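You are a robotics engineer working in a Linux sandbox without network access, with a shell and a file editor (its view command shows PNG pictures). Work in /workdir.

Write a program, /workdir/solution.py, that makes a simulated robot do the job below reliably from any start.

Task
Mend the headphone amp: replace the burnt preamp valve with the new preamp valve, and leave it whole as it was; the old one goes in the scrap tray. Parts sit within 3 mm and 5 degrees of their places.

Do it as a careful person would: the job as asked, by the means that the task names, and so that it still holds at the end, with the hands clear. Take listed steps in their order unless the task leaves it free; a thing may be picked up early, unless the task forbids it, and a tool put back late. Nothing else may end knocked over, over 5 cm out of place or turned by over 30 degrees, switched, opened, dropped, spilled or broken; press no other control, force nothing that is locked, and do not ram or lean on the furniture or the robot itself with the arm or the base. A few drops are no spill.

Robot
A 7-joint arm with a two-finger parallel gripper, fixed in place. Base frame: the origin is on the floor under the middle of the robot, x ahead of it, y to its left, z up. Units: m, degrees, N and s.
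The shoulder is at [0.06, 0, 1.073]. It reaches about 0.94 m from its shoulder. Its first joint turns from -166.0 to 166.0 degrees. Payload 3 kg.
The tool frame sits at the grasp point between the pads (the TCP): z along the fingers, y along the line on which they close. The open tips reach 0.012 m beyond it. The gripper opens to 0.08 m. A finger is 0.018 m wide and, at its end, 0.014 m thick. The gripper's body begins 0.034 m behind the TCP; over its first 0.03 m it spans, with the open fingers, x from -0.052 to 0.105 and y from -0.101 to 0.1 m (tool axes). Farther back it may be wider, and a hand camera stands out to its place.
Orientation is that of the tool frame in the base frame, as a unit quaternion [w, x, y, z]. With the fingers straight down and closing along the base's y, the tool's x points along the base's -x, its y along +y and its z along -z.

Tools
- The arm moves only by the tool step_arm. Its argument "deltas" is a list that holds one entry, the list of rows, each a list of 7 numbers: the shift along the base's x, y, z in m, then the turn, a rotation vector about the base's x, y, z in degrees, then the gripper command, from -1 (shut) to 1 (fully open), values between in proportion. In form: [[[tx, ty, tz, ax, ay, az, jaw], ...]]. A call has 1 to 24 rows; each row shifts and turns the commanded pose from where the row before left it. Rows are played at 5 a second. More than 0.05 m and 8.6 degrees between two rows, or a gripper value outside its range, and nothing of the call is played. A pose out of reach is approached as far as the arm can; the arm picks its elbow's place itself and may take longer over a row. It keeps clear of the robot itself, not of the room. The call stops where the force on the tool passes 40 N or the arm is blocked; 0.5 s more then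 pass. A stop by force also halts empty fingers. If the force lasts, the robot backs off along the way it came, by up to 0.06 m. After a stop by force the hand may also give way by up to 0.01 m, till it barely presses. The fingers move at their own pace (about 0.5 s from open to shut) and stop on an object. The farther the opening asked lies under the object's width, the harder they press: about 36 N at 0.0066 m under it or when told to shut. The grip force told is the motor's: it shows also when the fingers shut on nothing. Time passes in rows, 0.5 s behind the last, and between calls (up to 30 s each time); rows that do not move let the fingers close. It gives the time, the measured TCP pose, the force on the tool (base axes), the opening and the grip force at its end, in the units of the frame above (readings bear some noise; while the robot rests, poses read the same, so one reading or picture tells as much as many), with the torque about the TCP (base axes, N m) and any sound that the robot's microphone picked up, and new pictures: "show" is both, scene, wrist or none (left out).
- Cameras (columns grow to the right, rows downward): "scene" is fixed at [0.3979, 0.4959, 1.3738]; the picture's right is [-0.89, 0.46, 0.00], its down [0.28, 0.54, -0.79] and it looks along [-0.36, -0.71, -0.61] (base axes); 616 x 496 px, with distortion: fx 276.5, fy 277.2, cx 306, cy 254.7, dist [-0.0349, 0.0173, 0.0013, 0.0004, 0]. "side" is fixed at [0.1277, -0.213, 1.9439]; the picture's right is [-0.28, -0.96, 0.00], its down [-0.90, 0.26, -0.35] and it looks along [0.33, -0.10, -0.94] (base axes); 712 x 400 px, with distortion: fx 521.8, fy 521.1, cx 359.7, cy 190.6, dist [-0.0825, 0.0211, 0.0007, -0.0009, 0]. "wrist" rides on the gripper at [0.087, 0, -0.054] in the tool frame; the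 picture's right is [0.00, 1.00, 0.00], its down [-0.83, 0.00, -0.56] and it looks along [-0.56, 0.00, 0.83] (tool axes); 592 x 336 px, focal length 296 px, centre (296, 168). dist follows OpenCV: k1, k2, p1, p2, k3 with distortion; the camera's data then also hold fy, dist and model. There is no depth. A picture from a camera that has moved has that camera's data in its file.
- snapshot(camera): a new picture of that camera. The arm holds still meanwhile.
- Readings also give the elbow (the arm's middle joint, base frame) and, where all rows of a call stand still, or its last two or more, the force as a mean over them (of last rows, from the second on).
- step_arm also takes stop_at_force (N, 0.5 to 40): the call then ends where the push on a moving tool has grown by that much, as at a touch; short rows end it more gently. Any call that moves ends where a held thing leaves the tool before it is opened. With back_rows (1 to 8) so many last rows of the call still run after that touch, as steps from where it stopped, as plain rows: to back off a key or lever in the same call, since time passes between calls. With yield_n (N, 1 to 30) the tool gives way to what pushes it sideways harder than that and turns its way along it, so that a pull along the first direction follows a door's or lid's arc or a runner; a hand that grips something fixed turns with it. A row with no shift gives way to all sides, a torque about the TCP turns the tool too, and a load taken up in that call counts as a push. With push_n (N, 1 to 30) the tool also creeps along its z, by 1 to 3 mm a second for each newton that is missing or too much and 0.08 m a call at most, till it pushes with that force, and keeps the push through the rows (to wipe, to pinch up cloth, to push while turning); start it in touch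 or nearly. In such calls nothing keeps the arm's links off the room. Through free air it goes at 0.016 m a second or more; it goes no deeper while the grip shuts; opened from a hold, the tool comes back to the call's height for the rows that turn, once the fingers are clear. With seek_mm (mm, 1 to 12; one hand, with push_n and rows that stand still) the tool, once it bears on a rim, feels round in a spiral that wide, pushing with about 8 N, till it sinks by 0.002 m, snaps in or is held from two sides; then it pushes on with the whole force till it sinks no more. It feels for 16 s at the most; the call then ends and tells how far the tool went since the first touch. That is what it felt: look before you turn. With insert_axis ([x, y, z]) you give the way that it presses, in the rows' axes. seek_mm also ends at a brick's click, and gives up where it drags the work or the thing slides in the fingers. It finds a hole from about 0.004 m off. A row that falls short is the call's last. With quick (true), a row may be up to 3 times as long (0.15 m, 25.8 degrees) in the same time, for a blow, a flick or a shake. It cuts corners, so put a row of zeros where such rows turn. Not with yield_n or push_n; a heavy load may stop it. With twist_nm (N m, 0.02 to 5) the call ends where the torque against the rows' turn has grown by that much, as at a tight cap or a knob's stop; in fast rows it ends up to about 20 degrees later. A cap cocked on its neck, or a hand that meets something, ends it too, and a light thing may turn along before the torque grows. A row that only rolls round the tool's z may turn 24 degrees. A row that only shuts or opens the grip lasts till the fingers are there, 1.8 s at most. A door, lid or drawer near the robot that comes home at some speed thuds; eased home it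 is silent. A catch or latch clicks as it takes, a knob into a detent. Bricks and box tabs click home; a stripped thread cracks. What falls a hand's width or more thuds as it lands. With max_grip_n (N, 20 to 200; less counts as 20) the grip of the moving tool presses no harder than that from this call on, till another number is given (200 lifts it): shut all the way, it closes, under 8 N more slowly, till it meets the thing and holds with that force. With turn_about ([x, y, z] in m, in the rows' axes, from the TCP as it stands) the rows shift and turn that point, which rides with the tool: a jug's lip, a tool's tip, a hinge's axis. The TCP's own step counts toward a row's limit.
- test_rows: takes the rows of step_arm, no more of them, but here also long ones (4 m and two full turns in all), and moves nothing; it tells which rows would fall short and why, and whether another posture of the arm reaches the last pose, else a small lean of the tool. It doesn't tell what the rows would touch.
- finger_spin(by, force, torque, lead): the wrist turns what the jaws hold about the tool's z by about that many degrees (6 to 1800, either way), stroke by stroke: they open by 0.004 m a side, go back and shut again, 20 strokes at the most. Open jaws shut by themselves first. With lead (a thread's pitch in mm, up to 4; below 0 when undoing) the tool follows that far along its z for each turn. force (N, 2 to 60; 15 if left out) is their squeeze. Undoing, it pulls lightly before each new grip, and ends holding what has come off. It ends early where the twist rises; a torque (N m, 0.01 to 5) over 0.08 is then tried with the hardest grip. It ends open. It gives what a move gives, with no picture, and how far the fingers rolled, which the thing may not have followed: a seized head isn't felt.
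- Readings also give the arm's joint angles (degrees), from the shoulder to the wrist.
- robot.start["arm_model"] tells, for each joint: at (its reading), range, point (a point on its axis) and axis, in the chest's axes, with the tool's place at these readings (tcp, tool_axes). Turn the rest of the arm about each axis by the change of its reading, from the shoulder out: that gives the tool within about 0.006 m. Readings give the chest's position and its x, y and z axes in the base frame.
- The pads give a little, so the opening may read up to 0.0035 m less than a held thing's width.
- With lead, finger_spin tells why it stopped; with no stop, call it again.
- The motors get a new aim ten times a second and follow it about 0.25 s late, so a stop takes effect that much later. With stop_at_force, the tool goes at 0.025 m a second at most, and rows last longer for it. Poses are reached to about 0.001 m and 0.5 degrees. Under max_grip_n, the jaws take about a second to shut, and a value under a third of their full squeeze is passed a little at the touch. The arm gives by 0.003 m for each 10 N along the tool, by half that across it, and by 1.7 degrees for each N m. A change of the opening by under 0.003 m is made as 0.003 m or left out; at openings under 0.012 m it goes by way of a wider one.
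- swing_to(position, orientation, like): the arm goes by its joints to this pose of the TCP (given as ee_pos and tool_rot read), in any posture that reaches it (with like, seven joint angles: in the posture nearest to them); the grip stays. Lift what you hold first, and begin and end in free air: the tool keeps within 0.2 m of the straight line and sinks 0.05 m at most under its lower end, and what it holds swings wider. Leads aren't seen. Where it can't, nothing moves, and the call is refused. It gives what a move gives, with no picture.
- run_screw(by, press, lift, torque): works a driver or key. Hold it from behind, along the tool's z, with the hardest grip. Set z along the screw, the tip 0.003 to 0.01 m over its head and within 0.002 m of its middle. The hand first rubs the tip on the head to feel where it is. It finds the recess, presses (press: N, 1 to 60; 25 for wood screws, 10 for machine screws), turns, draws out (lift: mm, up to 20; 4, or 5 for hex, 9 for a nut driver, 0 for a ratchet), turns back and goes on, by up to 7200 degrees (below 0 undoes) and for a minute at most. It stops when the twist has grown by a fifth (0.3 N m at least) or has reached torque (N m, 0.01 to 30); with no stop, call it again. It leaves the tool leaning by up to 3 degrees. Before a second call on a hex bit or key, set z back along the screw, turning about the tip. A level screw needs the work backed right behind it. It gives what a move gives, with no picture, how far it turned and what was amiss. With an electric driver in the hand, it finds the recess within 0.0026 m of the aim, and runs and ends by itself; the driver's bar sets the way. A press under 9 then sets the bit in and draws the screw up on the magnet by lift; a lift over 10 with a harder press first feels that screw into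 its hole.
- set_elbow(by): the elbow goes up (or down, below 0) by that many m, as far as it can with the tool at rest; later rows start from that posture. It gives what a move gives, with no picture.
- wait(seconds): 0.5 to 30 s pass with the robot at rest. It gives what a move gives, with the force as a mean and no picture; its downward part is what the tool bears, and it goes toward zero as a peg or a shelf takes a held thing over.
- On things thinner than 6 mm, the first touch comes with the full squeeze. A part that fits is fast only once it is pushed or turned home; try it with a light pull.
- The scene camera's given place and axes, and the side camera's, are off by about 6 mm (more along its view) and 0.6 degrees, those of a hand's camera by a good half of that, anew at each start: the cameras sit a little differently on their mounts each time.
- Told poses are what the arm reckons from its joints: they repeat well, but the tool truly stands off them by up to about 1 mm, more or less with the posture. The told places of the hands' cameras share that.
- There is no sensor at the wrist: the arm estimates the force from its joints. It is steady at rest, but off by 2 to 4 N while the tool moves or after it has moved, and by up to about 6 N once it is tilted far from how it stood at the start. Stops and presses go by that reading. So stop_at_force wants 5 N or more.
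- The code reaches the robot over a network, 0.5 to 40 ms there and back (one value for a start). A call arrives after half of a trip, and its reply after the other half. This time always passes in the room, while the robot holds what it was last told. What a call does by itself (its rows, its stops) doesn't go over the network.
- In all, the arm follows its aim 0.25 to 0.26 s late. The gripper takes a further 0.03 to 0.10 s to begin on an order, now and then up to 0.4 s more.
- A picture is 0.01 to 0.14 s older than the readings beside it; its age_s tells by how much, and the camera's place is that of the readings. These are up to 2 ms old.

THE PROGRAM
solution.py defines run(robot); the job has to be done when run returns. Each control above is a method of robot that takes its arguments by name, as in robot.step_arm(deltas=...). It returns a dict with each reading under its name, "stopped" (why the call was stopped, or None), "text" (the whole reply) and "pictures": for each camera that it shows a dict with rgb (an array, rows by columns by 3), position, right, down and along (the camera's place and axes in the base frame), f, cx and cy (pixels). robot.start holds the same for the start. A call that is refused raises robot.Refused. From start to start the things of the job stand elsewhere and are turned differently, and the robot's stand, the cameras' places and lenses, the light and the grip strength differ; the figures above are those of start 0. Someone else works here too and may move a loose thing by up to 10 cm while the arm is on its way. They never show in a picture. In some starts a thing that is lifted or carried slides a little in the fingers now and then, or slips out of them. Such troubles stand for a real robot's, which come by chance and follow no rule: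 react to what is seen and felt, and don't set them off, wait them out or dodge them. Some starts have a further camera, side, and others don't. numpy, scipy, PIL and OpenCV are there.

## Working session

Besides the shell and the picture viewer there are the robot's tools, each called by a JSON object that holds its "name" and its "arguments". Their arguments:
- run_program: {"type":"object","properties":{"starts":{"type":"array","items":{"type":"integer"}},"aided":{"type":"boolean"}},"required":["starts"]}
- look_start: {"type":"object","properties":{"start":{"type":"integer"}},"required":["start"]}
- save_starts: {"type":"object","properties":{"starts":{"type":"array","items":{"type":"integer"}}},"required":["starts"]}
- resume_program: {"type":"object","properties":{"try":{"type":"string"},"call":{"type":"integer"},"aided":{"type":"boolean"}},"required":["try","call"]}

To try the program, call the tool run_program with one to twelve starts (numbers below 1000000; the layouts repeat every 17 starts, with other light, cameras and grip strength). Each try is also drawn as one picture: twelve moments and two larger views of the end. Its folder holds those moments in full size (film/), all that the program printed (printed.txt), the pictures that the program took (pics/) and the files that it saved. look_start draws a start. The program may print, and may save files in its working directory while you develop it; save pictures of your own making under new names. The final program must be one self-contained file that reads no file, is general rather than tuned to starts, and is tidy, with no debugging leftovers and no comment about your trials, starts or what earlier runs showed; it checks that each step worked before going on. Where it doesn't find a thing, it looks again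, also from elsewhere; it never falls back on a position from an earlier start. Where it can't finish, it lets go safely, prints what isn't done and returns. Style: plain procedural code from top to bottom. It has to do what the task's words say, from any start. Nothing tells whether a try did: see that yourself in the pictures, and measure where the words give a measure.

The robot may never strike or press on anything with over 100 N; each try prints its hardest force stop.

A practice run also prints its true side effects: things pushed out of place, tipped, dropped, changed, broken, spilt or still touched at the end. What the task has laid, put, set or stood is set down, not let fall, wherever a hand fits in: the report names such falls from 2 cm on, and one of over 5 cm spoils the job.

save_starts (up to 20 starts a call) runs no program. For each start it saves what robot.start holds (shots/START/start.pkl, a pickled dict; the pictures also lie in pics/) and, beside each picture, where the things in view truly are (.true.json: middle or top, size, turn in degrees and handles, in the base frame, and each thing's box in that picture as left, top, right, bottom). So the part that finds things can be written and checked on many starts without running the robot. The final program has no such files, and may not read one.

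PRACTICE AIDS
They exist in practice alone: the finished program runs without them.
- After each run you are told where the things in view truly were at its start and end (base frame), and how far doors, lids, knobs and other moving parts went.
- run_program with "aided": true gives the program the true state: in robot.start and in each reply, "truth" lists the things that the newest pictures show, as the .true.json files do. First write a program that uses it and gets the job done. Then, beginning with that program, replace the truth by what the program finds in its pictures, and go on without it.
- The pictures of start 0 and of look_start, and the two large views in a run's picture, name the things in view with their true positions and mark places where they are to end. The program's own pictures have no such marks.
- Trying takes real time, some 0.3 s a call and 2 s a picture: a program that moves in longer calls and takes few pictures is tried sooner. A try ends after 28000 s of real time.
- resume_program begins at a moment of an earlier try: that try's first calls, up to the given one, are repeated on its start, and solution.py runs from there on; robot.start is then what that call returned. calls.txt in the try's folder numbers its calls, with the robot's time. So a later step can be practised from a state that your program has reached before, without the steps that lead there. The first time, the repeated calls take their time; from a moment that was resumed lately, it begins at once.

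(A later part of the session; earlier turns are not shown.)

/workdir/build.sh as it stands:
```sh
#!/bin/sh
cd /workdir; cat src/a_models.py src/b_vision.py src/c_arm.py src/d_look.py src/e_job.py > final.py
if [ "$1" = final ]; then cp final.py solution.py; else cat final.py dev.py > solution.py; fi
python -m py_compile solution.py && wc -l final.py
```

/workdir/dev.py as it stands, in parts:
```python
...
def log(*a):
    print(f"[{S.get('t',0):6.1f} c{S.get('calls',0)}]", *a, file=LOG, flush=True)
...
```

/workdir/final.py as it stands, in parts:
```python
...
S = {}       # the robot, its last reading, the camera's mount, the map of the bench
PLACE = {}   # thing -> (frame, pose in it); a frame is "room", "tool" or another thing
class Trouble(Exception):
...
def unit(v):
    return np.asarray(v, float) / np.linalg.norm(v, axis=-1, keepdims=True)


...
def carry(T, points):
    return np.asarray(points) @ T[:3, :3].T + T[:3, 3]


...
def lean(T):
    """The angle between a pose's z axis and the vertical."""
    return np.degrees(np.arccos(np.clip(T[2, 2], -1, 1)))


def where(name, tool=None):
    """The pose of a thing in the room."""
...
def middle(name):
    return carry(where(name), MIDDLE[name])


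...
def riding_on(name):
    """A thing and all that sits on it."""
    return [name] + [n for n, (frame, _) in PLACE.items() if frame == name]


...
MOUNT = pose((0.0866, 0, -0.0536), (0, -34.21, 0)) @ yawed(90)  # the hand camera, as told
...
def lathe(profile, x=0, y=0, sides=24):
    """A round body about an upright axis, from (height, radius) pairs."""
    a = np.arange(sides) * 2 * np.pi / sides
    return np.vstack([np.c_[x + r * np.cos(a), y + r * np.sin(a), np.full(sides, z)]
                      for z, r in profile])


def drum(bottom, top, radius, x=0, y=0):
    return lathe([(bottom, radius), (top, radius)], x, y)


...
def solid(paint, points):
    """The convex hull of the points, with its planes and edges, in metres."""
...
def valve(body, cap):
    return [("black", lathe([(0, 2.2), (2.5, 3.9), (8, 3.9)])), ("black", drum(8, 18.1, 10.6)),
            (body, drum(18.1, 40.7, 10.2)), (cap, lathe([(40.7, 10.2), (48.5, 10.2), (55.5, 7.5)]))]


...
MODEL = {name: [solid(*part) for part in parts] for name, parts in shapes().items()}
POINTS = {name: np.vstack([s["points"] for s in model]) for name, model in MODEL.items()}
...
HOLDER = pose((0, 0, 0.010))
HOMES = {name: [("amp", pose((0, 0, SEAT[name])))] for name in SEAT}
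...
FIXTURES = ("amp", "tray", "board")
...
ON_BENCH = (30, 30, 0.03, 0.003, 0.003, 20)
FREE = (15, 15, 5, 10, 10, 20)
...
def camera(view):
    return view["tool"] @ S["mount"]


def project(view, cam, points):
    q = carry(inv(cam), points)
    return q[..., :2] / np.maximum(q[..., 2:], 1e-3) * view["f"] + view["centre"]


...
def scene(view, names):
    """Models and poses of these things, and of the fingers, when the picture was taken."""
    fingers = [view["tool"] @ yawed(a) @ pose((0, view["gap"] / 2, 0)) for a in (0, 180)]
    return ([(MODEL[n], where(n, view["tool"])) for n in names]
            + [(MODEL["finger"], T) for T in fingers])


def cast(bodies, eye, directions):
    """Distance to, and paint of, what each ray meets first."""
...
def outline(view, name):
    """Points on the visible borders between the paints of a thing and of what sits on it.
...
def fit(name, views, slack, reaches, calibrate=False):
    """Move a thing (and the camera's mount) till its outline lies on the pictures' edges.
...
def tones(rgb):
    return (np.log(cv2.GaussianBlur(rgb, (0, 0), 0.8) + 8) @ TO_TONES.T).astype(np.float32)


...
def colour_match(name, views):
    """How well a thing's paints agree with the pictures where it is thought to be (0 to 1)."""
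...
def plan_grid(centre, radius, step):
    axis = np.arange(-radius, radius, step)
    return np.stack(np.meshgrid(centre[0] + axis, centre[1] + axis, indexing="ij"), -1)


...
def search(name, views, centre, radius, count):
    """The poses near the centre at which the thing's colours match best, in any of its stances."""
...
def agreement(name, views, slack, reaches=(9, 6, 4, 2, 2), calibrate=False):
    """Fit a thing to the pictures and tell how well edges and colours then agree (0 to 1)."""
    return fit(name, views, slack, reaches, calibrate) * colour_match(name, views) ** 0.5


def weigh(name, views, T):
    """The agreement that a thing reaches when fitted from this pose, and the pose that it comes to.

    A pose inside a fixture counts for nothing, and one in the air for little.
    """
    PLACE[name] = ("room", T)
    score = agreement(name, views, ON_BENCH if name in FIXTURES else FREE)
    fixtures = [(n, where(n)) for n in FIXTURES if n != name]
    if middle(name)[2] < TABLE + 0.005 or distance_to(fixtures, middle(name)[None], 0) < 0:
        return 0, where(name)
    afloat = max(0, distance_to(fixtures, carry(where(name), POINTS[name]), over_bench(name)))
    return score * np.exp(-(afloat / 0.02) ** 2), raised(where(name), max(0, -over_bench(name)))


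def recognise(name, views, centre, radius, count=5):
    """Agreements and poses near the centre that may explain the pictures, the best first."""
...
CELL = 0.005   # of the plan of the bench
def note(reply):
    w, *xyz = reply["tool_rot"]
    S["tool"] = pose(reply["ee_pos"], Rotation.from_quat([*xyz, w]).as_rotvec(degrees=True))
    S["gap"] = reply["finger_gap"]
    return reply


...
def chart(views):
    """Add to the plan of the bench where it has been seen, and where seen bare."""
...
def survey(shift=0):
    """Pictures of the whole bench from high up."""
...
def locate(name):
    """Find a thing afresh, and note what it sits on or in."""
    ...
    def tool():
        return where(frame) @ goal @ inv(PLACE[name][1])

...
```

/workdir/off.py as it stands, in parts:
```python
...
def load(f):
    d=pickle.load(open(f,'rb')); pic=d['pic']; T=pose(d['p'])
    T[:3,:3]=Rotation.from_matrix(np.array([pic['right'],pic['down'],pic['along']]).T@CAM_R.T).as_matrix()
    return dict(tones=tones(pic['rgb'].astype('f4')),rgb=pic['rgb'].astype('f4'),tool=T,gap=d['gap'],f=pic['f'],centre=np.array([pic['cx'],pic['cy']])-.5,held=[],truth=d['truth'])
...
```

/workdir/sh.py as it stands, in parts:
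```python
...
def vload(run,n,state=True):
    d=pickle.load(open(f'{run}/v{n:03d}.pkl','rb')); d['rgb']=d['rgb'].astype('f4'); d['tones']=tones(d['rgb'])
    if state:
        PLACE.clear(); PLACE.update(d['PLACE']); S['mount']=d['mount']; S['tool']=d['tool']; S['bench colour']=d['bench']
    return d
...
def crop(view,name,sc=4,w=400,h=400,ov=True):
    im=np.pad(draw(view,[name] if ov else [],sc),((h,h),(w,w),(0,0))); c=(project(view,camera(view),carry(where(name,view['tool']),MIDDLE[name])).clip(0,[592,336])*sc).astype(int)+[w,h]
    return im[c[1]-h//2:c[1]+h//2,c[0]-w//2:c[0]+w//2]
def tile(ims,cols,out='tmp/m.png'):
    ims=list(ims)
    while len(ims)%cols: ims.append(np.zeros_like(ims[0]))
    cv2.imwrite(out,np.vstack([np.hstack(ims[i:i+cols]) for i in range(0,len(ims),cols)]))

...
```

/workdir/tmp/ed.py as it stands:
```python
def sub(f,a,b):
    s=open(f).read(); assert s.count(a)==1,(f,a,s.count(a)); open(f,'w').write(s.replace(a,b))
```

View /workdir/tmp/s48b.png

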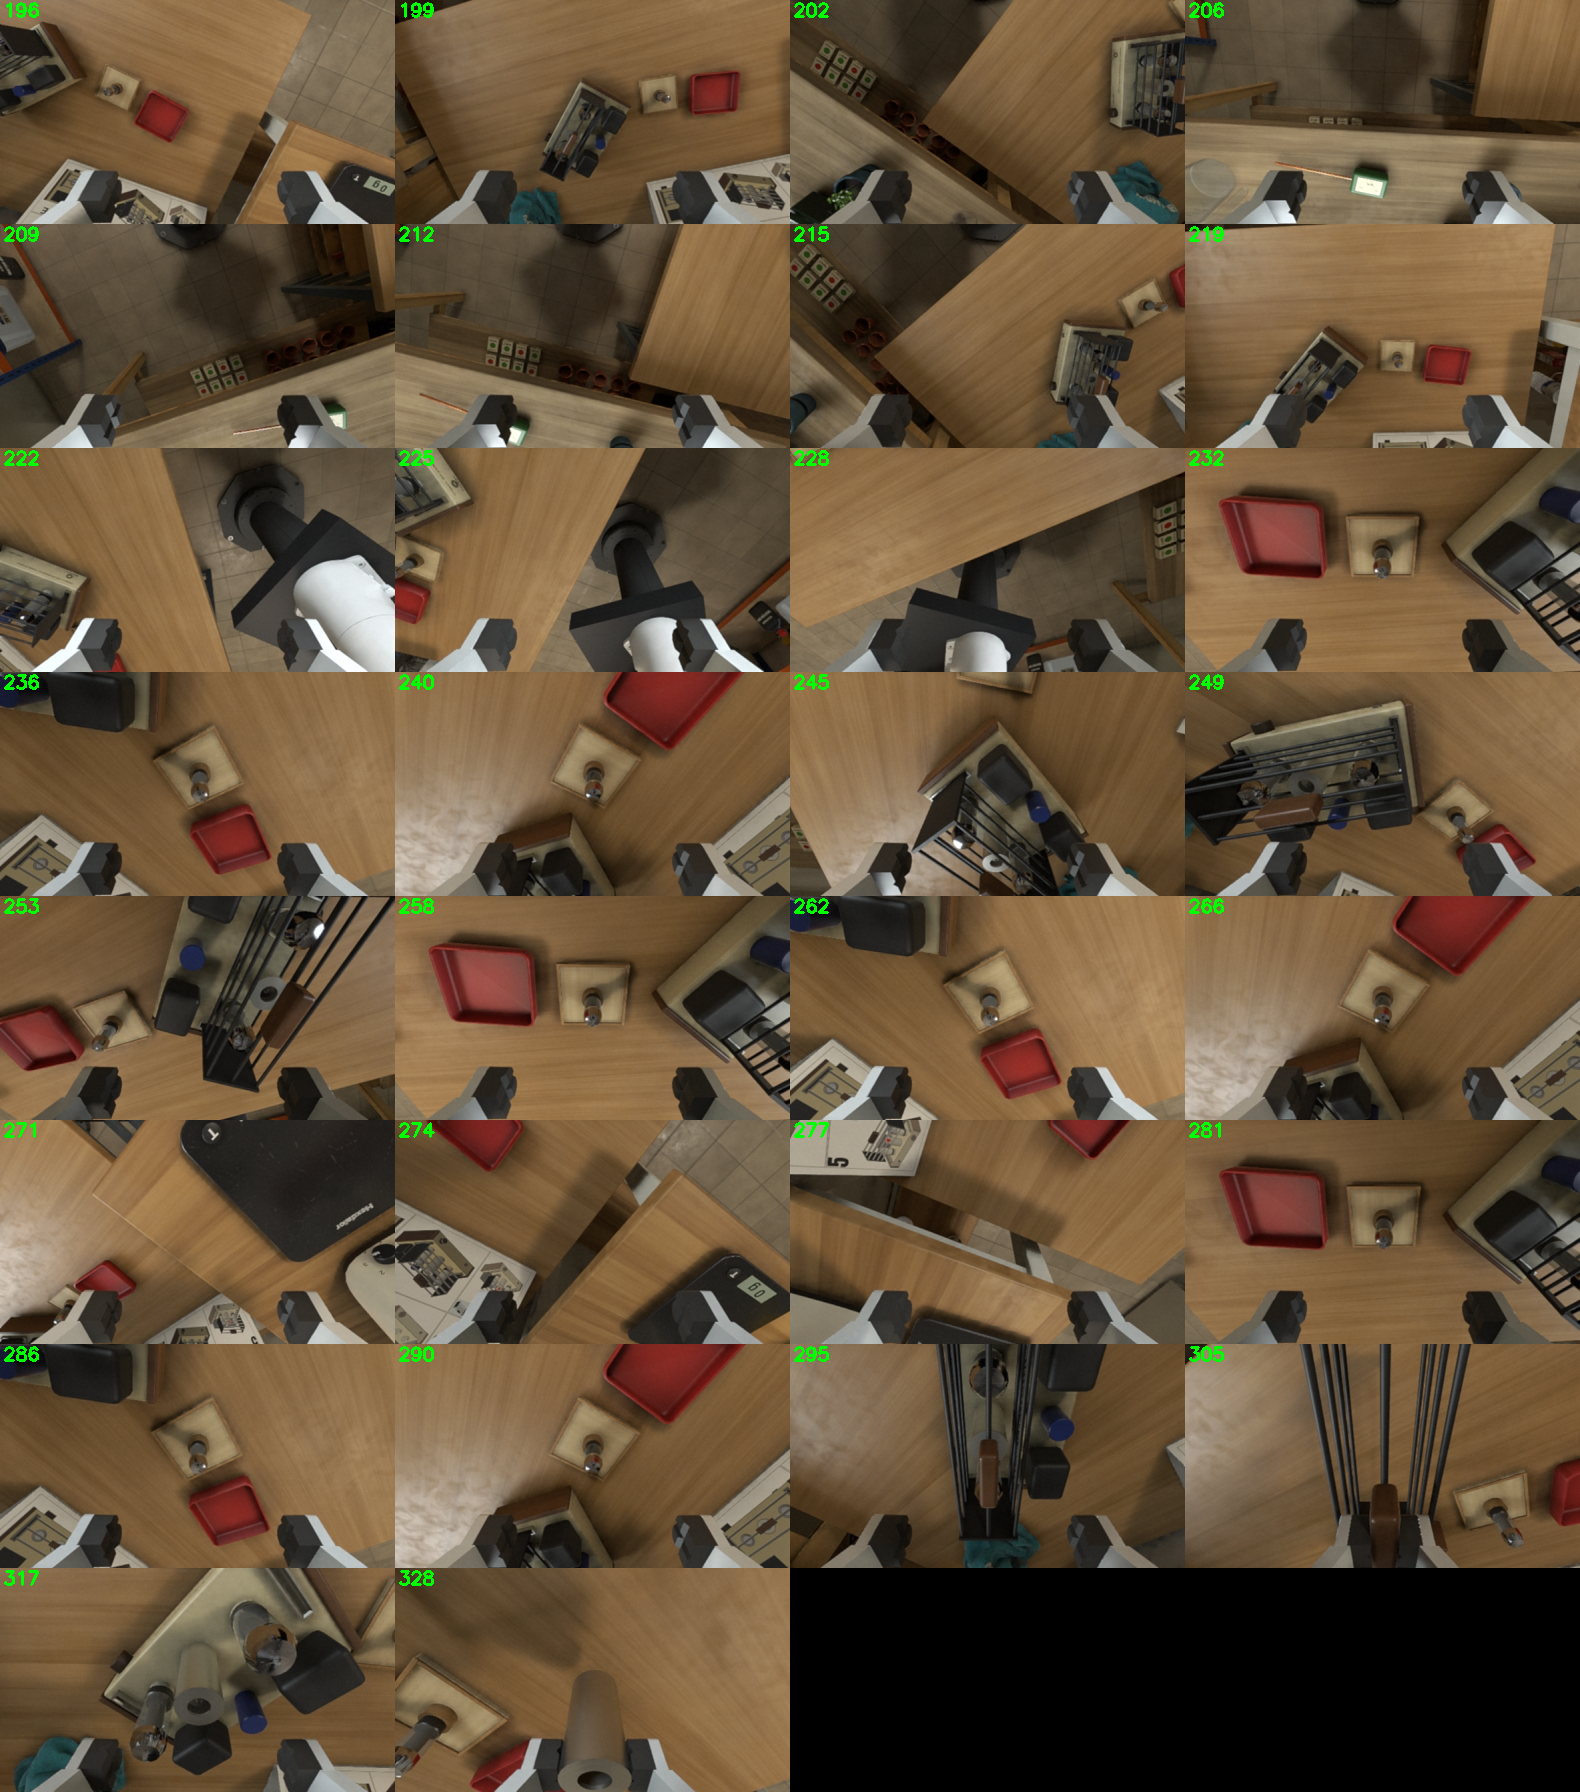

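```bash
cd /workdir && cat >> sh.py <<'E'

import json,glob
from PIL import Image
def pview(run,n,gap=0.08):
    """a view from the pictures that a plain run keeps"""
    p=json.load(open(f'{run}/pics/{n:03d}_wrist.json')); rgb=np.array(Image.open(f'{run}/pics/{n:03d}_wrist.png').convert('RGB')).astype('f4')
    axes=np.column_stack([p[k] for k in ('right','down','along')]); tool=np.eye(4)
    tool[:3,:3]=Rotation.from_matrix(axes@MOUNT[:3,:3].T).as_matrix(); tool[:3,3]=np.array(p['position'])-tool[:3,:3]@MOUNT[:3,3]
    return dict(rgb=rgb,tones=tones(rgb),tool=tool,gap=gap,f=p['f'],centre=np.array([p['cx'],p['cy']])-.5)
def pnums(run): return [int(f.split('/')[-1][:3]) for f in sorted(glob.glob(run+'/pics/*_wrist.png'))][1:]
def pstart(run):
    """replay the first looks of a plain run; gives the picture numbers that are left"""
    global close_views, pictures_from
    st=pickle.load(open('shots/0/start.pkl','rb')); note(st); S.pop('bench colour',None); S.pop('survey',None)
    S['arm']={k: np.array(v) for k,v in st["arm_model"].items()}; S['chest']=np.array(st['chest position']); S['shoulder']=S['chest']+S['arm']['point'][1]
    S['plan']=plan_grid((0.4,0),0.9,CELL); S['chart']=np.zeros(S['plan'].shape,'f4'); S['shunned']=[]; S['bumps']=[]; S['unsure']={*FIXTURES,'new'}; S['side moves']=0; S['mount']=MOUNT
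    PLACE.clear(); PLACE.update({name: ("room", np.eye(4)) for name in (*FIXTURES, "new")}); PLACE.update({name: HOMES[name][0] for name in ("old", "shield", "guard")})
    left=pnums(run)
    def pictures_from(stations): return [pview(run,left.pop(0)) for _ in stations]
    def close_views(target,count,distance):
        v=pictures_from(range(count)); chart(v); return v
    survey()
    for n in (*FIXTURES,'new'): locate(n)
    return left
E
cat > tmp/r48.py <<'E'
exec(open('sh.py').read())
run='runs/025_start48'
left=pstart(run); print(left[:8]); print({n:(where(n)[:3,3]*1000) for n in PLACE})
ims=[]
for ns in ((142,147,151),(169,174,178),(232,236,240),(258,262,266),(281,286,290)):
    vs=[pview(run,n) for n in ns]
    home=where('board')@HOLDER
    s,T=weigh('new',vs,home)
    f=fit('new',vs,FREE,(2,)); c=colour_match('new',vs)
    print(ns,'home',round(s,3),'fit',round(f,2),'col',round(c,2),(T-home)[:3,3]*1000,lean(T))
    ims+=[crop(v,'new',5,400,400) for v in vs]
    aim=middle('new')
    s,T=weigh('new',vs,where('amp')@HOMES['new'][0][1]); print('   amp home',s,T[:3,3],lean(T))
    for s,T in recognise('new',vs,aim,.25)[:4]: print('   ',round(s,3),T[:3,3]*1000,lean(T))
tile(ims[:6],3)
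E
OMP_NUM_THREADS=1 python tmp/r48.py
```

```text
[84, 94, 105, 110, 114, 121, 131, 142]
{'amp': array([636.95, 281.12, 739.99]), 'tray': array([403.03, 536.21, 740.  ]), 'board': array([473.88, 426.82, 740.  ]), 'new': array([432.62, 430.66, 757.44]), 'old': array([636.95, 281.12, 790.99]), 'shield': array([636.95, 281.12, 789.99]), 'guard': array([636.95, 281.12, 789.99])}
(142, 147, 151) home 0.428 fit 0.76 col 0.32 [ 0.39 -0.15 -0.46] 0.2356910525006557
   amp home 0.0 [0.64 0.28 0.79] 0.0019897969179576776
    0.585 [549.33 340.9  798.36] 84.55052396835299
    0.527 [552.9  300.72 799.16] 80.57039840789885
    0.443 [474.31 426.65 749.62] 0.3507008226572932
    0.391 [549.16 302.01 803.13] 90.14923793645097
(169, 174, 178) home 0.404 fit 0.72 col 0.31 [ 0.5  -0.11 -0.42] 0.22273762650262688
   amp home 0.0 [0.64 0.28 0.79] 0.0019897969179576776
    0.713 [548.87 341.27 797.52] 82.24362835939075
    0.684 [603.76 302.42 799.41] 76.0707628125741
    0.628 [602.95 318.66 808.59] 89.422508668734
    0.422 [563.32 292.28 793.16] 88.52661362675585
(232, 236, 240) home 0.415 fit 0.74 col 0.32 [ 0.54  0.11 -0.27] 0.19952251207293276
   amp home 0.0 [0.64 0.28 0.79] 0.0019897969179576776
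    0.577 [569.56 343.11 814.27] 109.31699137723486
    0.554 [548.3  320.32 815.08] 104.16037678121502
    0.455 [599.22 298.29 798.73] 81.23666366950889
    0.437 [597.78 321.09 814.15] 94.66247563852552
(258, 262, 266) home 0.399 fit 0.73 col 0.3 [ 0.52 -0.26 -0.62] 0.3306873843471979
   amp home 0.0 [0.64 0.28 0.79] 0.0019897969179576776
    0.524 [578.84 288.39 794.29] 74.30583121548808
    0.451 [605.6  304.73 799.77] 84.94351481515214
    0.447 [569.61 344.56 800.93] 92.52841827322919
    0.433 [474.54 426.53 749.46] 0.469046722613833
(281, 286, 290) home 0.418 fit 0.75 col 0.31 [ 0.35 -0.12 -0.25] 0.08783224112164859
   amp home 0.0 [0.64 0.28 0.79] 0.0019897969179576776
    0.518 [563.22 292.73 790.49] 84.9917523263166
    0.441 [474.29 426.68 749.81] 0.11979432100099921
    0.365 [571.34 283.73 792.31] 78.70402403650819
    0.354 [566.73 342.86 818.02] 103.70384938761956
```

View /workdir/tmp/m.png

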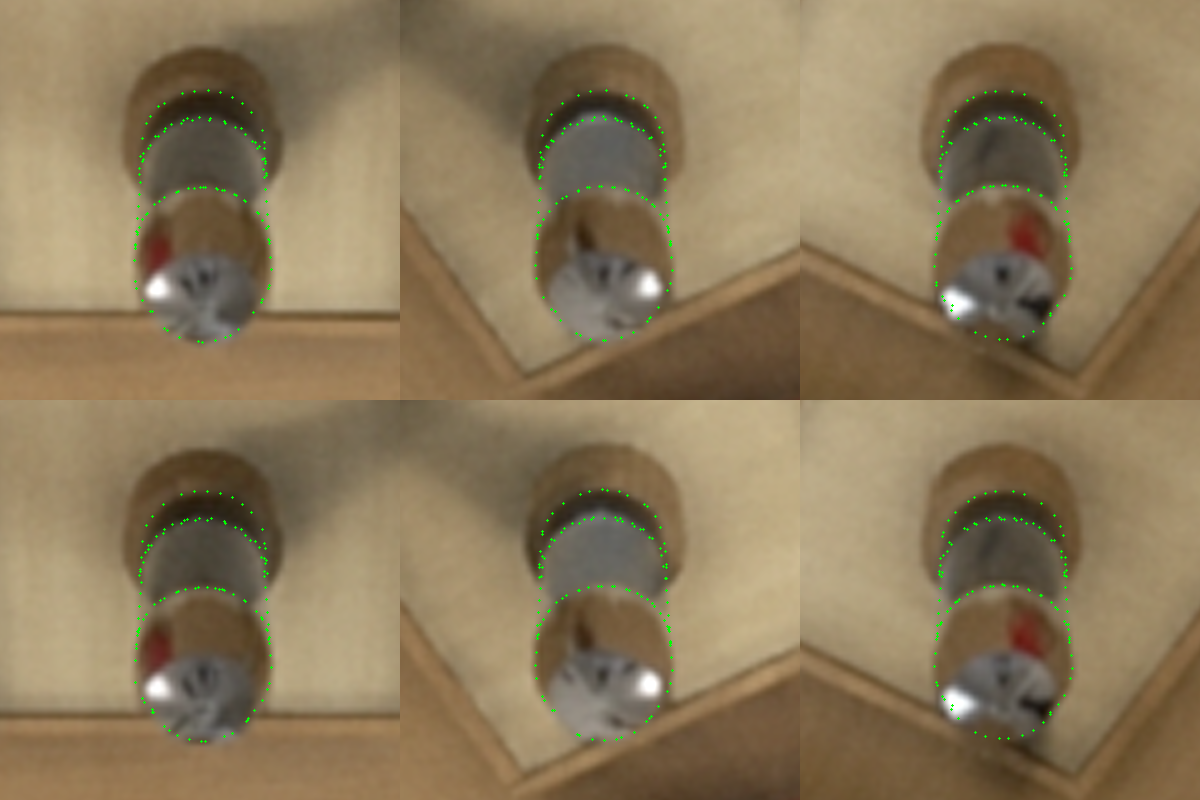

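```bash
cd /workdir && cat dev.py; ls runs | tr '\n' ' '; cat > tmp/r48b.py <<'E'
exec(open('sh.py').read())
run='runs/025_start48'
left=pstart(run)
def counts(name,vs):
    out=[]
    for v in vs:
        try: out.append(len(outline(v,name)[0]))
        except Exception as e: out.append(-1)
    return out
for ns in ((142,147,151),(169,174,178),(156,160,165)):
    vs=[pview(run,n) for n in ns]
    home=where('board')@HOLDER
    s,T=weigh('new',vs,home); print(ns,s,counts('new',vs))
    aim=middle('new')
    for s,T in recognise('new',vs,aim,.25)[:5]:
        PLACE['new']=('room',T); print('   ',round(s,3),T[:3,3]*1000,round(lean(T)),counts('new',vs),round(colour_match('new',vs),2))
E
OMP_NUM_THREADS=1 python tmp/r48b.py
```

```text
# ================================================================ practice only
import pickle, sys, time, traceback
np.set_printoptions(precision=1, suppress=True, linewidth=200)
LOG = open('log.txt', 'w')
def log(*a):
    print(f"[{S.get('t',0):6.1f} c{S.get('calls',0)}]", *a, file=LOG, flush=True)
TRUE_NAME = dict(guard='valve guard', shield='valve shield', new='new preamp valve', old='burnt preamp valve', amp='headphone amp')
def _note(reply, f=note):
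    S['t'] = reply['t']; S['reply'] = reply; S['calls'] = S.get('calls', -1) + 1
    if reply.get('stopped'): log('   STOP', reply['stopped'][:110].replace('the force on the tool changed by as much as was asked','touch').split('; the comm')[0], 'z', reply['ee_pos'][2], 'F', reply['force'], 'gap', reply['finger_gap'])
    if reply.get('sound'): log('   SOUND', reply['sound'])
    return f(reply)
note = _note
def _photo(f=photograph):
    v = f(); n = S['n'] = S.get('n', -1) + 1; v['n'] = n
    if S['t'] > 1100 + 200 * S.get('drops', 0): raise RuntimeError('too long')
    v['truth'] = S['reply'].get('truth'); S['last view'] = v
    d = {k: x for k, x in v.items() if k not in ('tones', 'rgb')}; d['rgb'] = v['rgb'].astype('u1')
    d['PLACE'] = dict(PLACE); d['mount'] = S['mount']; d['bench'] = S.get('bench colour')
    pickle.dump(d, open(f'v{n:03d}.pkl', 'wb'))
    return v
photograph = _photo
def terr(name, views):
    for v in views[::-1]:
        for t in v.get('truth') or []:
            if t['name'] == TRUE_NAME.get(name) and name != 'amp':
                T = where(name, v['tool']); c = carry(T, (0, 0, dict(guard=.0555, shield=.033).get(name, .030)))
                return f"err {(c - t['centre']) * 1000} lean {lean(T):.1f}/{t['tilt']}"
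    return ''
def _agree(name, views, slack, *a, f=agreement, **k):
    b = where(name); r = f(name, views, slack, *a, **k)
    if not S.get('quiet'):
        log('  agree', name, [v['n'] for v in views], f'{r:.2f} col {colour_match(name, views):.2f} moved', (carry(where(name), MIDDLE[name]) - carry(b, MIDDLE[name])) * 1000, turn_between(b, where(name)), terr(name, views))
    return r
agreement = _agree
def _rec(name, views, *a, f=recognise, **k):
    S['quiet'] = True; r = f(name, views, *a, **k); S['quiet'] = False
    log('  recognise', name, [v['n'] for v in views], [(round(s, 2), *np.rint(carry(T, MIDDLE[name]) * 1000).astype(int).tolist()) for s, T in r[:4]])
    return r
recognise = _rec
def _cif(name, view, f=check_in_fingers):
    b = PLACE[name][1]; S['quiet'] = True; f(name, view); a = PLACE[name]; sc = agreement(name, [view], (.001,) * 6, (2,)); PLACE[name] = a; S['quiet'] = False; d = a[1] @ inv(b)
    log('  in hand', name, view['n'], f'{sc:.2f}', d[:3, 3] * 1000, f'{turn_between(np.eye(4), d)[1]:.1f}', terr(name, [view]))
check_in_fingers = _cif
def _locate(name, f=locate):
    log('locate', name); f(name); log('  found', name, PLACE[name][0], middle(name) * 1000, f'lean {lean(where(name)):.1f} yaw {heading(where(name)[:3,0]):.1f}')
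    if name == 'amp': log('  mount', (inv(MOUNT) @ S['mount'])[:3, 3] * 1000, turn_between(np.eye(4), inv(MOUNT) @ S['mount']) * 10)
locate = _locate
def _plan(name, place, f=plan):
    t = time.process_time(); r = f(name, place)
    log('  plan', name, place, f'{r[0]:.1f} {time.process_time() - t:.1f}s', *([r[2][:3, 3] * 1000, f'tilt {180 - lean(r[2]):.0f} hand {180 - lean(r[1] @ r[2]):.0f}', posture(r[1] @ r[2])[0].round()] if r[1] is not None else []))
    return r
plan = _plan
def state(): return f"tcp {S['tool'][:3,3]*1000} F {S['reply']['force']} gap {S['gap']} gf {S['reply']['gripper_force']} J {np.rint(S['reply']['joint angles']).astype(int)}"
def _take(name, *a, f=take):
    log('take', name); f(name, *a); log('  lifted', state())
take = _take
def _put(name, place, f=put):
    log('put', name, place); f(name, place)
put = _put
def _let(name, f=let_go):
    log('  let go', name, 'foot', where(name)[:3, 3] * 1000, state()); f(name)
let_go = _let
def _play(rows, f=play, **k):
    r = f(rows, **k)
    if 'push_n' in k: log('  push', S['reply']['text'][:260].replace('\n', ' | '))
    return r
play = _play
def _ferry(goal, over_deck=False, f=ferry):
    j = np.rint(S['reply']['joint angles']).astype(int); t = S['t']; S['top'] = 0; f(goal, over_deck)
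    log(f"  ferried {S['t'] - t:.0f}s top {S['top']:.3f}", j, '->', np.rint(S['reply']['joint angles']).astype(int), 'want', posture(goal)[0].round().astype(int))
ferry = _ferry
def _glide(*path, f=glide, **k):
    if held(): S['top'] = max([S.get('top', 0)] + [carry(where(held(), T), POINTS[held()])[:, 2].min() - TABLE for T in path])
    return f(*path, **k)
glide = _glide
DROP = {}
def _move(name, place, f=move):
    rng = S.setdefault('rng', np.random.default_rng(int(S['survey'][0]['rgb'].sum()) + SEED))
    key = ('tried', name, place); S['fuse'] = None
    if key not in S and rng.random() < DROP.get(name, 0): S['fuse'] = int(rng.integers(*dict(guard=(8, 32), shield=(6, 25)).get(name, (2, 40))))
    S[key] = True; f(name, place); S['fuse'] = None
move = _move
def _play2(rows, f=play, **k):
    if held() and S.get('fuse') is not None and np.abs(np.array(rows)[:, :6]).sum() > 0:
        n = S['fuse']
        if n >= len(rows): S['fuse'] -= len(rows)
        else:
            S['fuse'] = None; S['drops'] = S.get('drops', 0) + 1; name = held()
            f(rows[:n] + [r[:6] + [1.0] for r in rows[n:n + 3]], **k); S['jaw'] = 1.0; f(still(2)); S['gap'] = 0
            log('DROP', name, 'foot', where(name)[:3, 3] * 1000, 'amp frame', (inv(where('amp')) @ where(name))[:3, 3] * 1000)
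            return 'dropped'
    return f(rows, **k)
play = _play2
NEAR = {}
def _put2(name, place, f=put):
    if NEAR.get((name, place)):
        NEAR[name, place] -= 1; rng = S['rng']; S['drops'] = S.get('drops', 0) + 1
        amp = where('amp')
        if name == 'new':
            cost, goal = best_goal(first_with_room(name, goals_for(name, 'amp'), inv(PLACE[name][1])), S['tool'])
            ferry(porch(raised(goal @ inv(PLACE[name][1]), .016)))
        for _ in range(300):
            T = S['tool'].copy(); T[:3, 3] = 0
            az = heading(amp[:3, 0]) + rng.choice([0, 180]) + rng.uniform(-25, 25)
            T = yawed(az) @ pose(turn=(0, 32 if name == 'shield' else 14, 0)) @ yawed(-az + rng.uniform(-90, 90)) @ T
            T[:3, 3] += carry(amp, (rng.uniform(-.04, .02), -.056 - _ * .0001, 0)) - where(name, T)[:3, 3]
            T = raised(T, TABLE + .004 - carry(where(name, T), POINTS[name])[:, 2].min())
            if np.isfinite(awkwardness(T, .06, name, .004)) and distance_to([('amp', amp)], wires([(name, where(name, T))]), .01) > .003: break
        else: return f(name, place)
        glide(raised(T, S['tool'][2, 3] - T[2, 3] + .0), step=.01); glide(T, step=.01, stop_at_force=8)
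        PLACE[name] = ('room', where(name)); doubt(name); set_jaws(.06); glide(raised(S['tool'], .05), step=.01)
        S['force slide'] = name; log('DROP near', name); return
    f(name, place)
put = _put2
def _choose(name, place, f=choose_way):
    r = f(name, place)
    if S.get('force slide') == name and lean(where(name)) > 30:
        S['force slide'] = None
        log('  natural plan', r[0], 'amp frame', (inv(where('amp')) @ [*middle(name), 1])[:3] * 1000, round(heading((inv(where('amp')) @ where(name))[:3, 2])))
        if [p for p in pinches(name)]: return np.inf, None, None, (name, place)
    return r
choose_way = _choose
def _pinches(name, f=pinches):
    r = f(name); hard = [p for p in r if SKEW[0] < abs(p[1][:3, 1] @ where(name)[:3, 2]) < SKEW[1]]
    return hard or r
pinches = _pinches
SKEW = [0, 0]
def _ps(name, f=plan_slide):
    t = time.process_time(); tool, op, end = r = f(name)
    log('  plan slide', name, f'tilt {180 - lean(tool):.0f} open {op:.3f} skew {abs(tool[:3, 1] @ where(name)[:3, 2]):.2f}', (end - tool)[:3, 3] * 1000, f'{time.process_time() - t:.0f}s'); return r
plan_slide = _ps
def _sj(o, f=set_jaws):
    f(o)
    if o == 0 and not held(): log('  shut', state())
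set_jaws = _sj
def _sc(name, f=slide_clear):
    f(name); log('  slid, expect', middle(name) * 1000)
slide_clear = _sc
SEED = 0
_T = Trouble
class Trouble(Exception):
    def __init__(self, m):
        log('TROUBLE', m[:60], '|', state()); super().__init__(m); S['nt'] = S.get('nt', 0) + 1
        if S['nt'] > 4 + S.get('drops', 0) or S['t'] > 1000 + 200 * S.get('drops', 0): raise RuntimeError('too many')
def _run(robot, f=run):
    try: f(robot)
    except Exception: log(traceback.format_exc()); print('CRASH', traceback.format_exc()[-300:])
    log('end', f'cpu {time.process_time():.0f}')
run = _run
002_start3 003_start3 004_start3 005_start9 006_start0 006_start1 006_start2 006_start4 006_start5 006_start6 006_start7 006_start8 007_start3 008_start3 009_start3 010_start3 011_start0 011_start1 011_start2 011_start3 012_start10 012_start11 012_start13 012_start14 012_start15 012_start16 012_start7 012_start8 013_start10 013_start12 013_start13 013_start14 013_start16 013_start7 014_start4 014_start5 014_start6 014_start9 015_start4 015_start5 015_start6 015_start9 016_start1 016_start11 016_start6 016_start9 017_start10 017_start15 017_start2 017_start7 018_start12 018_start2 018_start7 018_start8 019_start17 019_start20 019_start21 019_start22 019_start30 019_start31 020_start18 020_start19 020_start23 020_start24 020_start25 020_start26 020_start27 020_start28 020_start29 020_start32 020_start33 021_start26 021_start27 021_start28 022_start13 022_start15 022_start3 022_start5 023_start11 023_start15 023_start3 023_start6 024_start34 024_start35 024_start36 024_start37 024_start38 024_start39 025_start40 025_start41 025_start42 025_start43 025_start44 025_start45 025_start46 025_start47 025_start48 025_start49 025_start50 (142, 147, 151) 0.4275915440467835 [118, 117, 116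]
    0.506 [605.56 305.02 798.59] 86 [8, 0, 23] 0.51
    0.443 [474.31 426.64 749.62] 0 [115, 113, 114] 0.32
    0.415 [562.92 292.6  790.59] 80 [20, 0, 15] 0.51
    0.401 [549.29 301.7  803.4 ] 93 [11, 0, 25] 0.46
    0.381 [574.94 334.18 797.38] 86 [36, 0, 20] 0.47
(169, 174, 178) 0.4037228426539557 [119, 116, 116]
    0.421 [474.47 426.64 749.66] 0 [115, 117, 111] 0.31
    0.413 [474.34 426.63 749.58] 0 [118, 118, 115] 0.31
    0.412 [474.42 426.64 749.67] 0 [115, 113, 117] 0.31
    0.41 [474.29 426.76 749.65] 0 [114, 114, 111] 0.31
    0.408 [566.94 337.96 804.31] 95 [13, 0, 22] 0.7
(156, 160, 165) 0.5767132083202885 [0, 89, 107]
    0.442 [721.43 266.88 807.96] 91 [1, 56, 16] 0.6
    0.379 [685.63 288.89 807.21] 95 [10, 69, 23] 0.57
    0.328 [663.93 266.26 807.18] 92 [1, 61, 50] 0.51
    0.279 [726.09 252.89 802.31] 86 [2, 53, 25] 0.5
    0.273 [712.63 281.02 813.24] 98 [16, 88, 41] 0.34
```

```bash
cd /workdir && cat tmp/ed.py; cat > tmp/expo.py <<'E'
exec(open('sh.py').read())
import re,os
def exposure(name, views):
    points, free = carry(where(name), POINTS[name]), []
    for view in views:
        eye = camera(view)[:3, 3]
        depth, _ = cast(scene(view, set(PLACE) - set(riding_on(name))), eye, unit(points - eye))
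        pictured = (np.abs(project(view, camera(view), points) - view["centre"]) < view["centre"]).all(1)
        free += list((depth > np.linalg.norm(points - eye, axis=1) - 0.003)[pictured])
    return sum(free) / (len(free) + 1)
if __name__=='__main__':
  res={}
  for run in sorted(glob.glob('runs/0*')):
    if not os.path.exists(run+'/log.txt') or int(run[5:8])<14: continue
    last={}
    for l in open(run+'/log.txt'):
        m=re.search(r'agree (\w+) \[([\d, ]+)\] ([\d.]+) col ([\d.]+)',l)
        if m: last.setdefault(m[1],[]).append(([int(x) for x in m[2].split(',')],float(m[3]),float(m[4])))
        m=re.search(r'found (\w+) (\w+) .*lean ([\d.]+)',l)
        if m and m[1] in last:
            ns=last[m[1]][-1][0]; best=max([x for x in last[m[1]] if x[0]==ns],key=lambda x:x[1])
            try: vs=[vload(run,n,False) for n in ns]; vload(run,max(ns)+1)
            except Exception: continue
            if PLACE[m[1]][0]=='tool': continue
            res.setdefault((m[1],m[2],float(m[3])>30),[]).append((round(exposure(m[1],vs),2),best[1],best[2],run[5:],ns[0]))
            last.pop(m[1])
  for k,v in sorted(res.items()):
    a=np.array([x[:3] for x in v]); print(k,len(v),'expo',np.percentile(a[:,0],[0,10,50]),'score',np.percentile(a[:,1],[0,10,50]),'col',np.percentile(a[:,2],[0,10,50]),min(v)[3:])
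E
OMP_NUM_THREADS=1 python tmp/expo.py
```

```text
def sub(f,a,b):
    s=open(f).read(); assert s.count(a)==1,(f,a,s.count(a)); open(f,'w').write(s.replace(a,b))
('amp', 'room', False) 32 expo [1. 1. 1.] score [0.55 0.56 0.6 ] col [0.42 0.43 0.49] ('017_start7', 4)
('board', 'room', False) 38 expo [0.76 0.92 0.98] score [0.31 0.7  0.73] col [0.46 0.57 0.61] ('023_start11', 128)
('guard', 'amp', False) 4 expo [0.96 0.96 0.96] score [0.61 0.62 0.63] col [0.47 0.48 0.52] ('022_start13', 40)
('guard', 'room', False) 18 expo [0.85 0.93 0.99] score [0.21 0.48 0.6 ] col [0.27 0.37 0.44] ('018_start8', 46)
('guard', 'room', True) 9 expo [1. 1. 1.] score [0.44 0.46 0.6 ] col [0.41 0.42 0.47] ('015_start9', 112)
('new', 'amp', False) 22 expo [0.8 0.8 0.8] score [0.58 0.64 0.67] col [0.59 0.61 0.64] ('015_start4', 46)
('new', 'board', False) 35 expo [0.8 0.8 0.8] score [0.4  0.44 0.48] col [0.28 0.3  0.33] ('015_start4', 25)
('new', 'room', False) 5 expo [0.8 0.8 0.8] score [0.47 0.47 0.48] col [0.29 0.29 0.3 ] ('014_start6', 24)
('new', 'room', True) 86 expo [0.86 0.98 1.  ] score [0.08 0.18 0.54] col [0.11 0.29 0.53] ('016_start6', 54)
('old', 'room', False) 2 expo [0.95 0.95 0.97] score [0.43 0.44 0.5 ] col [0.26 0.27 0.33] ('022_start15', 28)
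('old', 'room', True) 27 expo [0.8  0.98 1.  ] score [0.08 0.12 0.64] col [0.08 0.15 0.5 ] ('014_start9', 70)
('old', 'tray', True) 23 expo [1. 1. 1.] score [0.11 0.11 0.21] col [0.1  0.2  0.29] ('015_start4', 40)
('shield', 'amp', False) 24 expo [0.84 0.84 0.86] score [0.5  0.54 0.59] col [0.3  0.34 0.41] ('023_start6', 104)
('shield', 'room', False) 36 expo [0.24 0.52 1.  ] score [0.05 0.35 0.6 ] col [0.17 0.36 0.45] ('014_start5', 34)
('shield', 'room', True) 44 expo [0.79 0.92 1.  ] score [0.18 0.33 0.52] col [0.14 0.21 0.45] ('016_start9', 62)
('tray', 'room', False) 32 expo [0.99 0.99 0.99] score [0.46 0.49 0.56] col [0.48 0.56 0.63] ('016_start11', 14)
```

```bash
cd /workdir && sed -i "s/^  for k,v in sorted(res.items()):/  print(sorted(res['shield','room',False])[:7])\n&/" tmp/expo.py && OMP_NUM_THREADS=1 python tmp/expo.py | head -1; grep -n -B6 -A3 "found shield room" runs/014_start5/log.txt | cut -c1-190 | head -40
cat > tmp/r48c.py <<'E'
__name__='x'
exec(open('tmp/expo.py').read())
run='runs/025_start48'
left=pstart(run)
for ns in ((142,147,151),(169,174,178),(156,160,165),(232,236,240),(245,249,253)):
    vs=[pview(run,n) for n in ns]
    home=where('board')@HOLDER
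    s,T=weigh('new',vs,home); print(ns,s,exposure('new',vs))
    aim=middle('new')
    for s,T in recognise('new',vs,aim,.25)[:5]:
        PLACE['new']=('room',T); print('   ',round(s,3),T[:3,3]*1000,round(lean(T)),round(exposure('new',vs),2))
E
OMP_NUM_THREADS=1 python tmp/r48c.py
```

```text
[(np.float64(0.24), 0.49, 0.53, '014_start5', 34), (np.float64(0.24), 0.49, 0.55, '014_start5', 37), (np.float64(0.24), 0.5, 0.52, '014_start5', 31), (np.float64(0.24), 0.5, 0.56, '014_start5', 40), (np.float64(0.8), 0.2, 0.21, '017_start15', 65), (np.float64(0.9), 0.12, 0.37, '018_start12', 62), (np.float64(0.9), 0.68, 0.5, '016_start11', 50)]
52-[ 247.8 c129] TROUBLE the valve shield slipped out of the fingers | tcp [ 629.5 -335.1  835.8] F [-0.4, -1.1, 0.3] gap 0 gf 0.1 J [ -30   37    0  101    1   42 -106]
53-[ 247.8 c129] locate shield
54-[ 267.6 c141]   agree shield [28, 29, 30] 0.09 col 0.14 moved [ 1.6 -2.4  7.4] [ 1.7  2.4 -0. ] err [ 1.  -0.5 42.4] lean 3.4/0
55-[ 267.6 c141]   agree shield [28, 29, 30] 0.13 col 0.16 moved [ 2.2 -5.2  2.1] [-4.9  5.1  0. ] err [-145.8  -84.    52.3] lean 7.1/0
56-[ 267.6 c141]   recognise shield [28, 29, 30] [(0.54, 529, -466, 780), (0.32, 509, -427, 786), (0.28, 535, -467, 775), (0.26, 532, -461, 778)]
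57-[ 288.1 c153]   agree shield [31, 32, 33] 0.50 col 0.52 moved [ 4.3 18.2  1.2] [25.5 -1.   0. ] err [ -97.1 -110.7    8.3] lean 12.8/0
58:[ 288.1 c153]   found shield room [ 532.9 -447.7  781.3] lean 12.8 yaw -2.7
59-[ 288.1 c153]   plan shield inf 0.1s
60-[ 288.1 c153] TROUBLE the hand has no room to take the valve shield | tcp [ 546.4 -498.1  928. ] F [0.1, -0.3, -0.6] gap 0.08 gf 0.0 J [ -47   32    2   95   -2   49 -164]
61-[ 288.1 c153] locate shield
62-[ 307.3 c165]   agree shield [34, 35, 36] 0.49 col 0.53 moved [-13.2   9.   -0.1] [13.5 19.4 -0. ] err [-110.4 -101.7    8.2] lean 13.3/0
63:[ 307.3 c165]   found shield room [ 519.6 -438.7  781.2] lean 13.3 yaw -3.3
64-[ 307.3 c165]   plan shield inf 0.2s
65-[ 307.3 c165] TROUBLE the hand has no room to take the valve shield | tcp [ 552.  -415.   929.1] F [-0.9, -0.4, 0.0] gap 0.08 gf 0.1 J [-40  26  -1 104   6  51  75]
66-[ 307.3 c165] locate shield
67-[ 326.6 c177]   agree shield [37, 38, 39] 0.49 col 0.55 moved [-0.2  1.1 -0.2] [ 1.7 -0.2 -0. ] err [-110.6 -100.6    8. ] lean 14.8/0
68:[ 326.6 c177]   found shield room [ 519.4 -437.6  781. ] lean 14.8 yaw -3.1
69-[ 326.6 c177]   plan shield inf 0.2s
70-[ 326.6 c177] TROUBLE the hand has no room to take the valve shield | tcp [ 538.7 -471.2  929.1] F [0.1, -0.3, 0.1] gap 0.08 gf 0.0 J [ -45   28    0  102   -2   46 -163]
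71-[ 326.6 c177] locate shield
72-[ 345.7 c189]   agree shield [40, 41, 42] 0.50 col 0.56 moved [-0.1  0.   0.1] [0.1 0.  0. ] err [-110.7 -100.6    8.1] lean 14.9/0
73:[ 345.7 c189]   found shield room [ 519.3 -437.6  781.1] lean 14.9 yaw -3.1
74-[ 345.7 c189]   plan shield inf 0.2s
75-[ 345.7 c189] TROUBLE the hand has no room to take the valve shield | tcp [ 537.6 -405.2  929.1] F [-0.2, -2.0, -0.8] gap 0.08 gf 0.0 J [-39  23  -2 108   7  49  74]
76-[ 345.7 c189] locate shield
77-[ 364.7 c201]   agree shield [43, 44, 45] 0.51 col 0.57 moved [-0.9  1.8  0.6] [ 2.4  1.1 -0. ] err [-111.6  -98.8    8.6] lean 17.4/0
78:[ 364.7 c201]   found shield room [ 518.4 -435.8  781.6] lean 17.4 yaw -2.8
79-[ 364.7 c201]   plan shield inf 0.2s
80-[ 364.7 c201] TROUBLE the hand has no room to take the valve shield | tcp [ 537.8 -469.9  929. ] F [0.4, -0.1, -0.2] gap 0.08 gf 0.1 J [ -46   28    1  102   -3   45 -162]
81-[ 364.7 c201] Traceback (most recent call last):
(142, 147, 151) 0.4275915440467835 0.7988904299583911
    0.506 [605.56 305.02 798.59] 86 0.19
    0.443 [474.31 426.64 749.62] 0 0.8
    0.415 [562.92 292.6  790.59] 80 0.23
    0.401 [549.29 301.7  803.4 ] 93 0.27
    0.381 [574.94 334.18 797.38] 86 0.14
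(169, 174, 178) 0.4037228426539557 0.7988904299583911
    0.421 [474.47 426.64 749.66] 0 0.8
    0.413 [474.34 426.63 749.58] 0 0.8
    0.412 [474.42 426.64 749.67] 0 0.8
    0.41 [474.29 426.76 749.65] 0 0.8
    0.408 [566.94 337.96 804.31] 95 0.1
(156, 160, 165) 0.5767132083202885 0.7650727650727651
    0.442 [721.43 266.88 807.96] 91 0.26
    0.379 [685.63 288.89 807.21] 95 0.23
    0.328 [663.93 266.26 807.18] 92 0.3
    0.279 [726.09 252.89 802.31] 86 0.21
    0.273 [712.63 281.02 813.24] 98 0.36
(232, 236, 240) 0.4152409101840398 0.7988904299583911
    0.479 [577.57 337.72 818.01] 115 0.1
    0.437 [551.34 322.09 815.08] 107 0.36
    0.436 [474.5  426.91 749.69] 0 0.8
    0.432 [604.1  307.08 802.  ] 80 0.31
    0.372 [599.74 309.5  814.7 ] 105 0.36
(245, 249, 253) 0.5738006691848399 0.7234927234927235
    0.369 [681.7  289.24 819.35] 110 0.18
    0.335 [712.12 291.44 808.11] 97 0.26
    0.326 [718.79 251.99 807.28] 97 0.32
    0.307 [637.49 263.96 808.56] 89 0.33
    0.268 [700.88 292.84 791.79] 75 0.33
```

```bash
cd /workdir && cp -r src src_bak25 && cp final.py final_v2.py && python - <<'E'
exec(open('tmp/ed.py').read())
sub('src/b_vision.py','''def weigh(name, views, T):
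    """The agreement that a thing reaches when fitted from this pose, and the pose that it comes to.

    A pose inside a fixture counts for nothing, and one in the air for little.
    """
    PLACE[name] = ("room", T)
    score = agreement(name, views, ON_BENCH if name in FIXTURES else FREE)
''','''def exposure(name, views):
    """The share of a thing's pictured corners that no other thing hides."""
    points, free = carry(where(name), POINTS[name]), []
    for view in views:
        cam = camera(view)
        sights = points - cam[:3, 3]
        depth, _ = cast(scene(view, set(PLACE) - set(riding_on(name))), cam[:3, 3], unit(sights))
        pictured = (np.abs(project(view, cam, points) - view["centre"]) < view["centre"]).all(1)
        free.extend((depth > np.linalg.norm(sights, axis=1) - 0.003)[pictured])
    return sum(free) / (len(free) + 1)


def weigh(name, views, T):
    """The agreement that a thing reaches when fitted from this pose, and the pose that it comes to.

    A pose inside a fixture counts for nothing, and one that is hidden or in the air for little.
    """
    PLACE[name] = ("room", T)
    score = agreement(name, views, ON_BENCH if name in FIXTURES else FREE)
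    score *= min(1, exposure(name, views) / 0.65)
''')
E
./build.sh final; cat > tmp/cap.py <<'E'
exec(open('sh.py').read())
import re,os
def setmodel(kind):
    parts=valve('glass','chrome')
    if kind: parts=parts[:3]+[('mirror',drum(40.7,48.5,10.2)),('chrome',lathe([(48.5,10.2),(55.5,7.5)]))]
    MODEL['new']=[solid(*p) for p in parts]
res={}
for run in sorted(glob.glob('runs/0*')):
    if not os.path.exists(run+'/log.txt') or int(run[5:8])<14: continue
    ns=None
    for l in open(run+'/log.txt'):
        m=re.search(r'agree new \[([\d, ]+)\]',l)
        if m: ns=[int(x) for x in m[1].split(',')]
        m=re.search(r'found new (\w+) .*lean ([\d.]+)',l)
        if m and ns:
            try: vs=[vload(run,n,False) for n in ns]; vload(run,max(ns)+1)
            except Exception: continue
            if PLACE['new'][0]=='tool': continue
            T=where('new'); row=[]
            tr=[t for v in vs for t in v.get('truth') or [] if t['name']=='new preamp valve']
            for kind in (0,1):
                setmodel(kind); s,F=weigh('new',vs,T)
                row+=[s, np.linalg.norm(carry(F,(0,0,.03))-tr[-1]['centre'])*1000 if tr else np.nan, abs(lean(F)-tr[-1]['tilt']) if tr else np.nan]
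            res.setdefault((m[1],float(m[2])>30),[]).append(row); ns=None
for k,v in sorted(res.items()):
    a=np.array(v); print(k,len(v))
    for j in (0,3): print('    score',np.percentile(a[:,j],[0,10,50]),'err',np.nanpercentile(a[:,j+1],[50,90,100]),'tilt',np.nanpercentile(a[:,j+2],[50,90,100]))
E
OMP_NUM_THREADS=1 python tmp/cap.py
```

```text
1563 final.py
('amp', False) 22
    score [0.59 0.64 0.68] err [0.76 1.13 1.6 ] tilt [0.37 0.68 1.04]
    score [0.54 0.59 0.64] err [0.78 1.15 1.61] tilt [0.4  0.72 1.1 ]
('board', False) 35
    score [0.4  0.44 0.48] err [0.75 1.03 1.26] tilt [0.32 0.46 0.73]
    score [0.37 0.39 0.42] err [0.94 1.44 1.81] tilt [0.56 0.98 1.22]
('room', False) 5
    score [0.47 0.47 0.48] err [0.99 1.3  1.32] tilt [0.23 0.39 0.43]
    score [0.4  0.4  0.42] err [1.29 1.76 2.  ] tilt [0.32 0.7  0.72]
('room', True) 86
    score [0.   0.44 0.55] err [  0.86   1.61 106.3 ] tilt [ 0.37  1.49 11.09]
    score [0.   0.4  0.52] err [  0.89   1.59 104.54] tilt [0.55 1.63 7.38]
```

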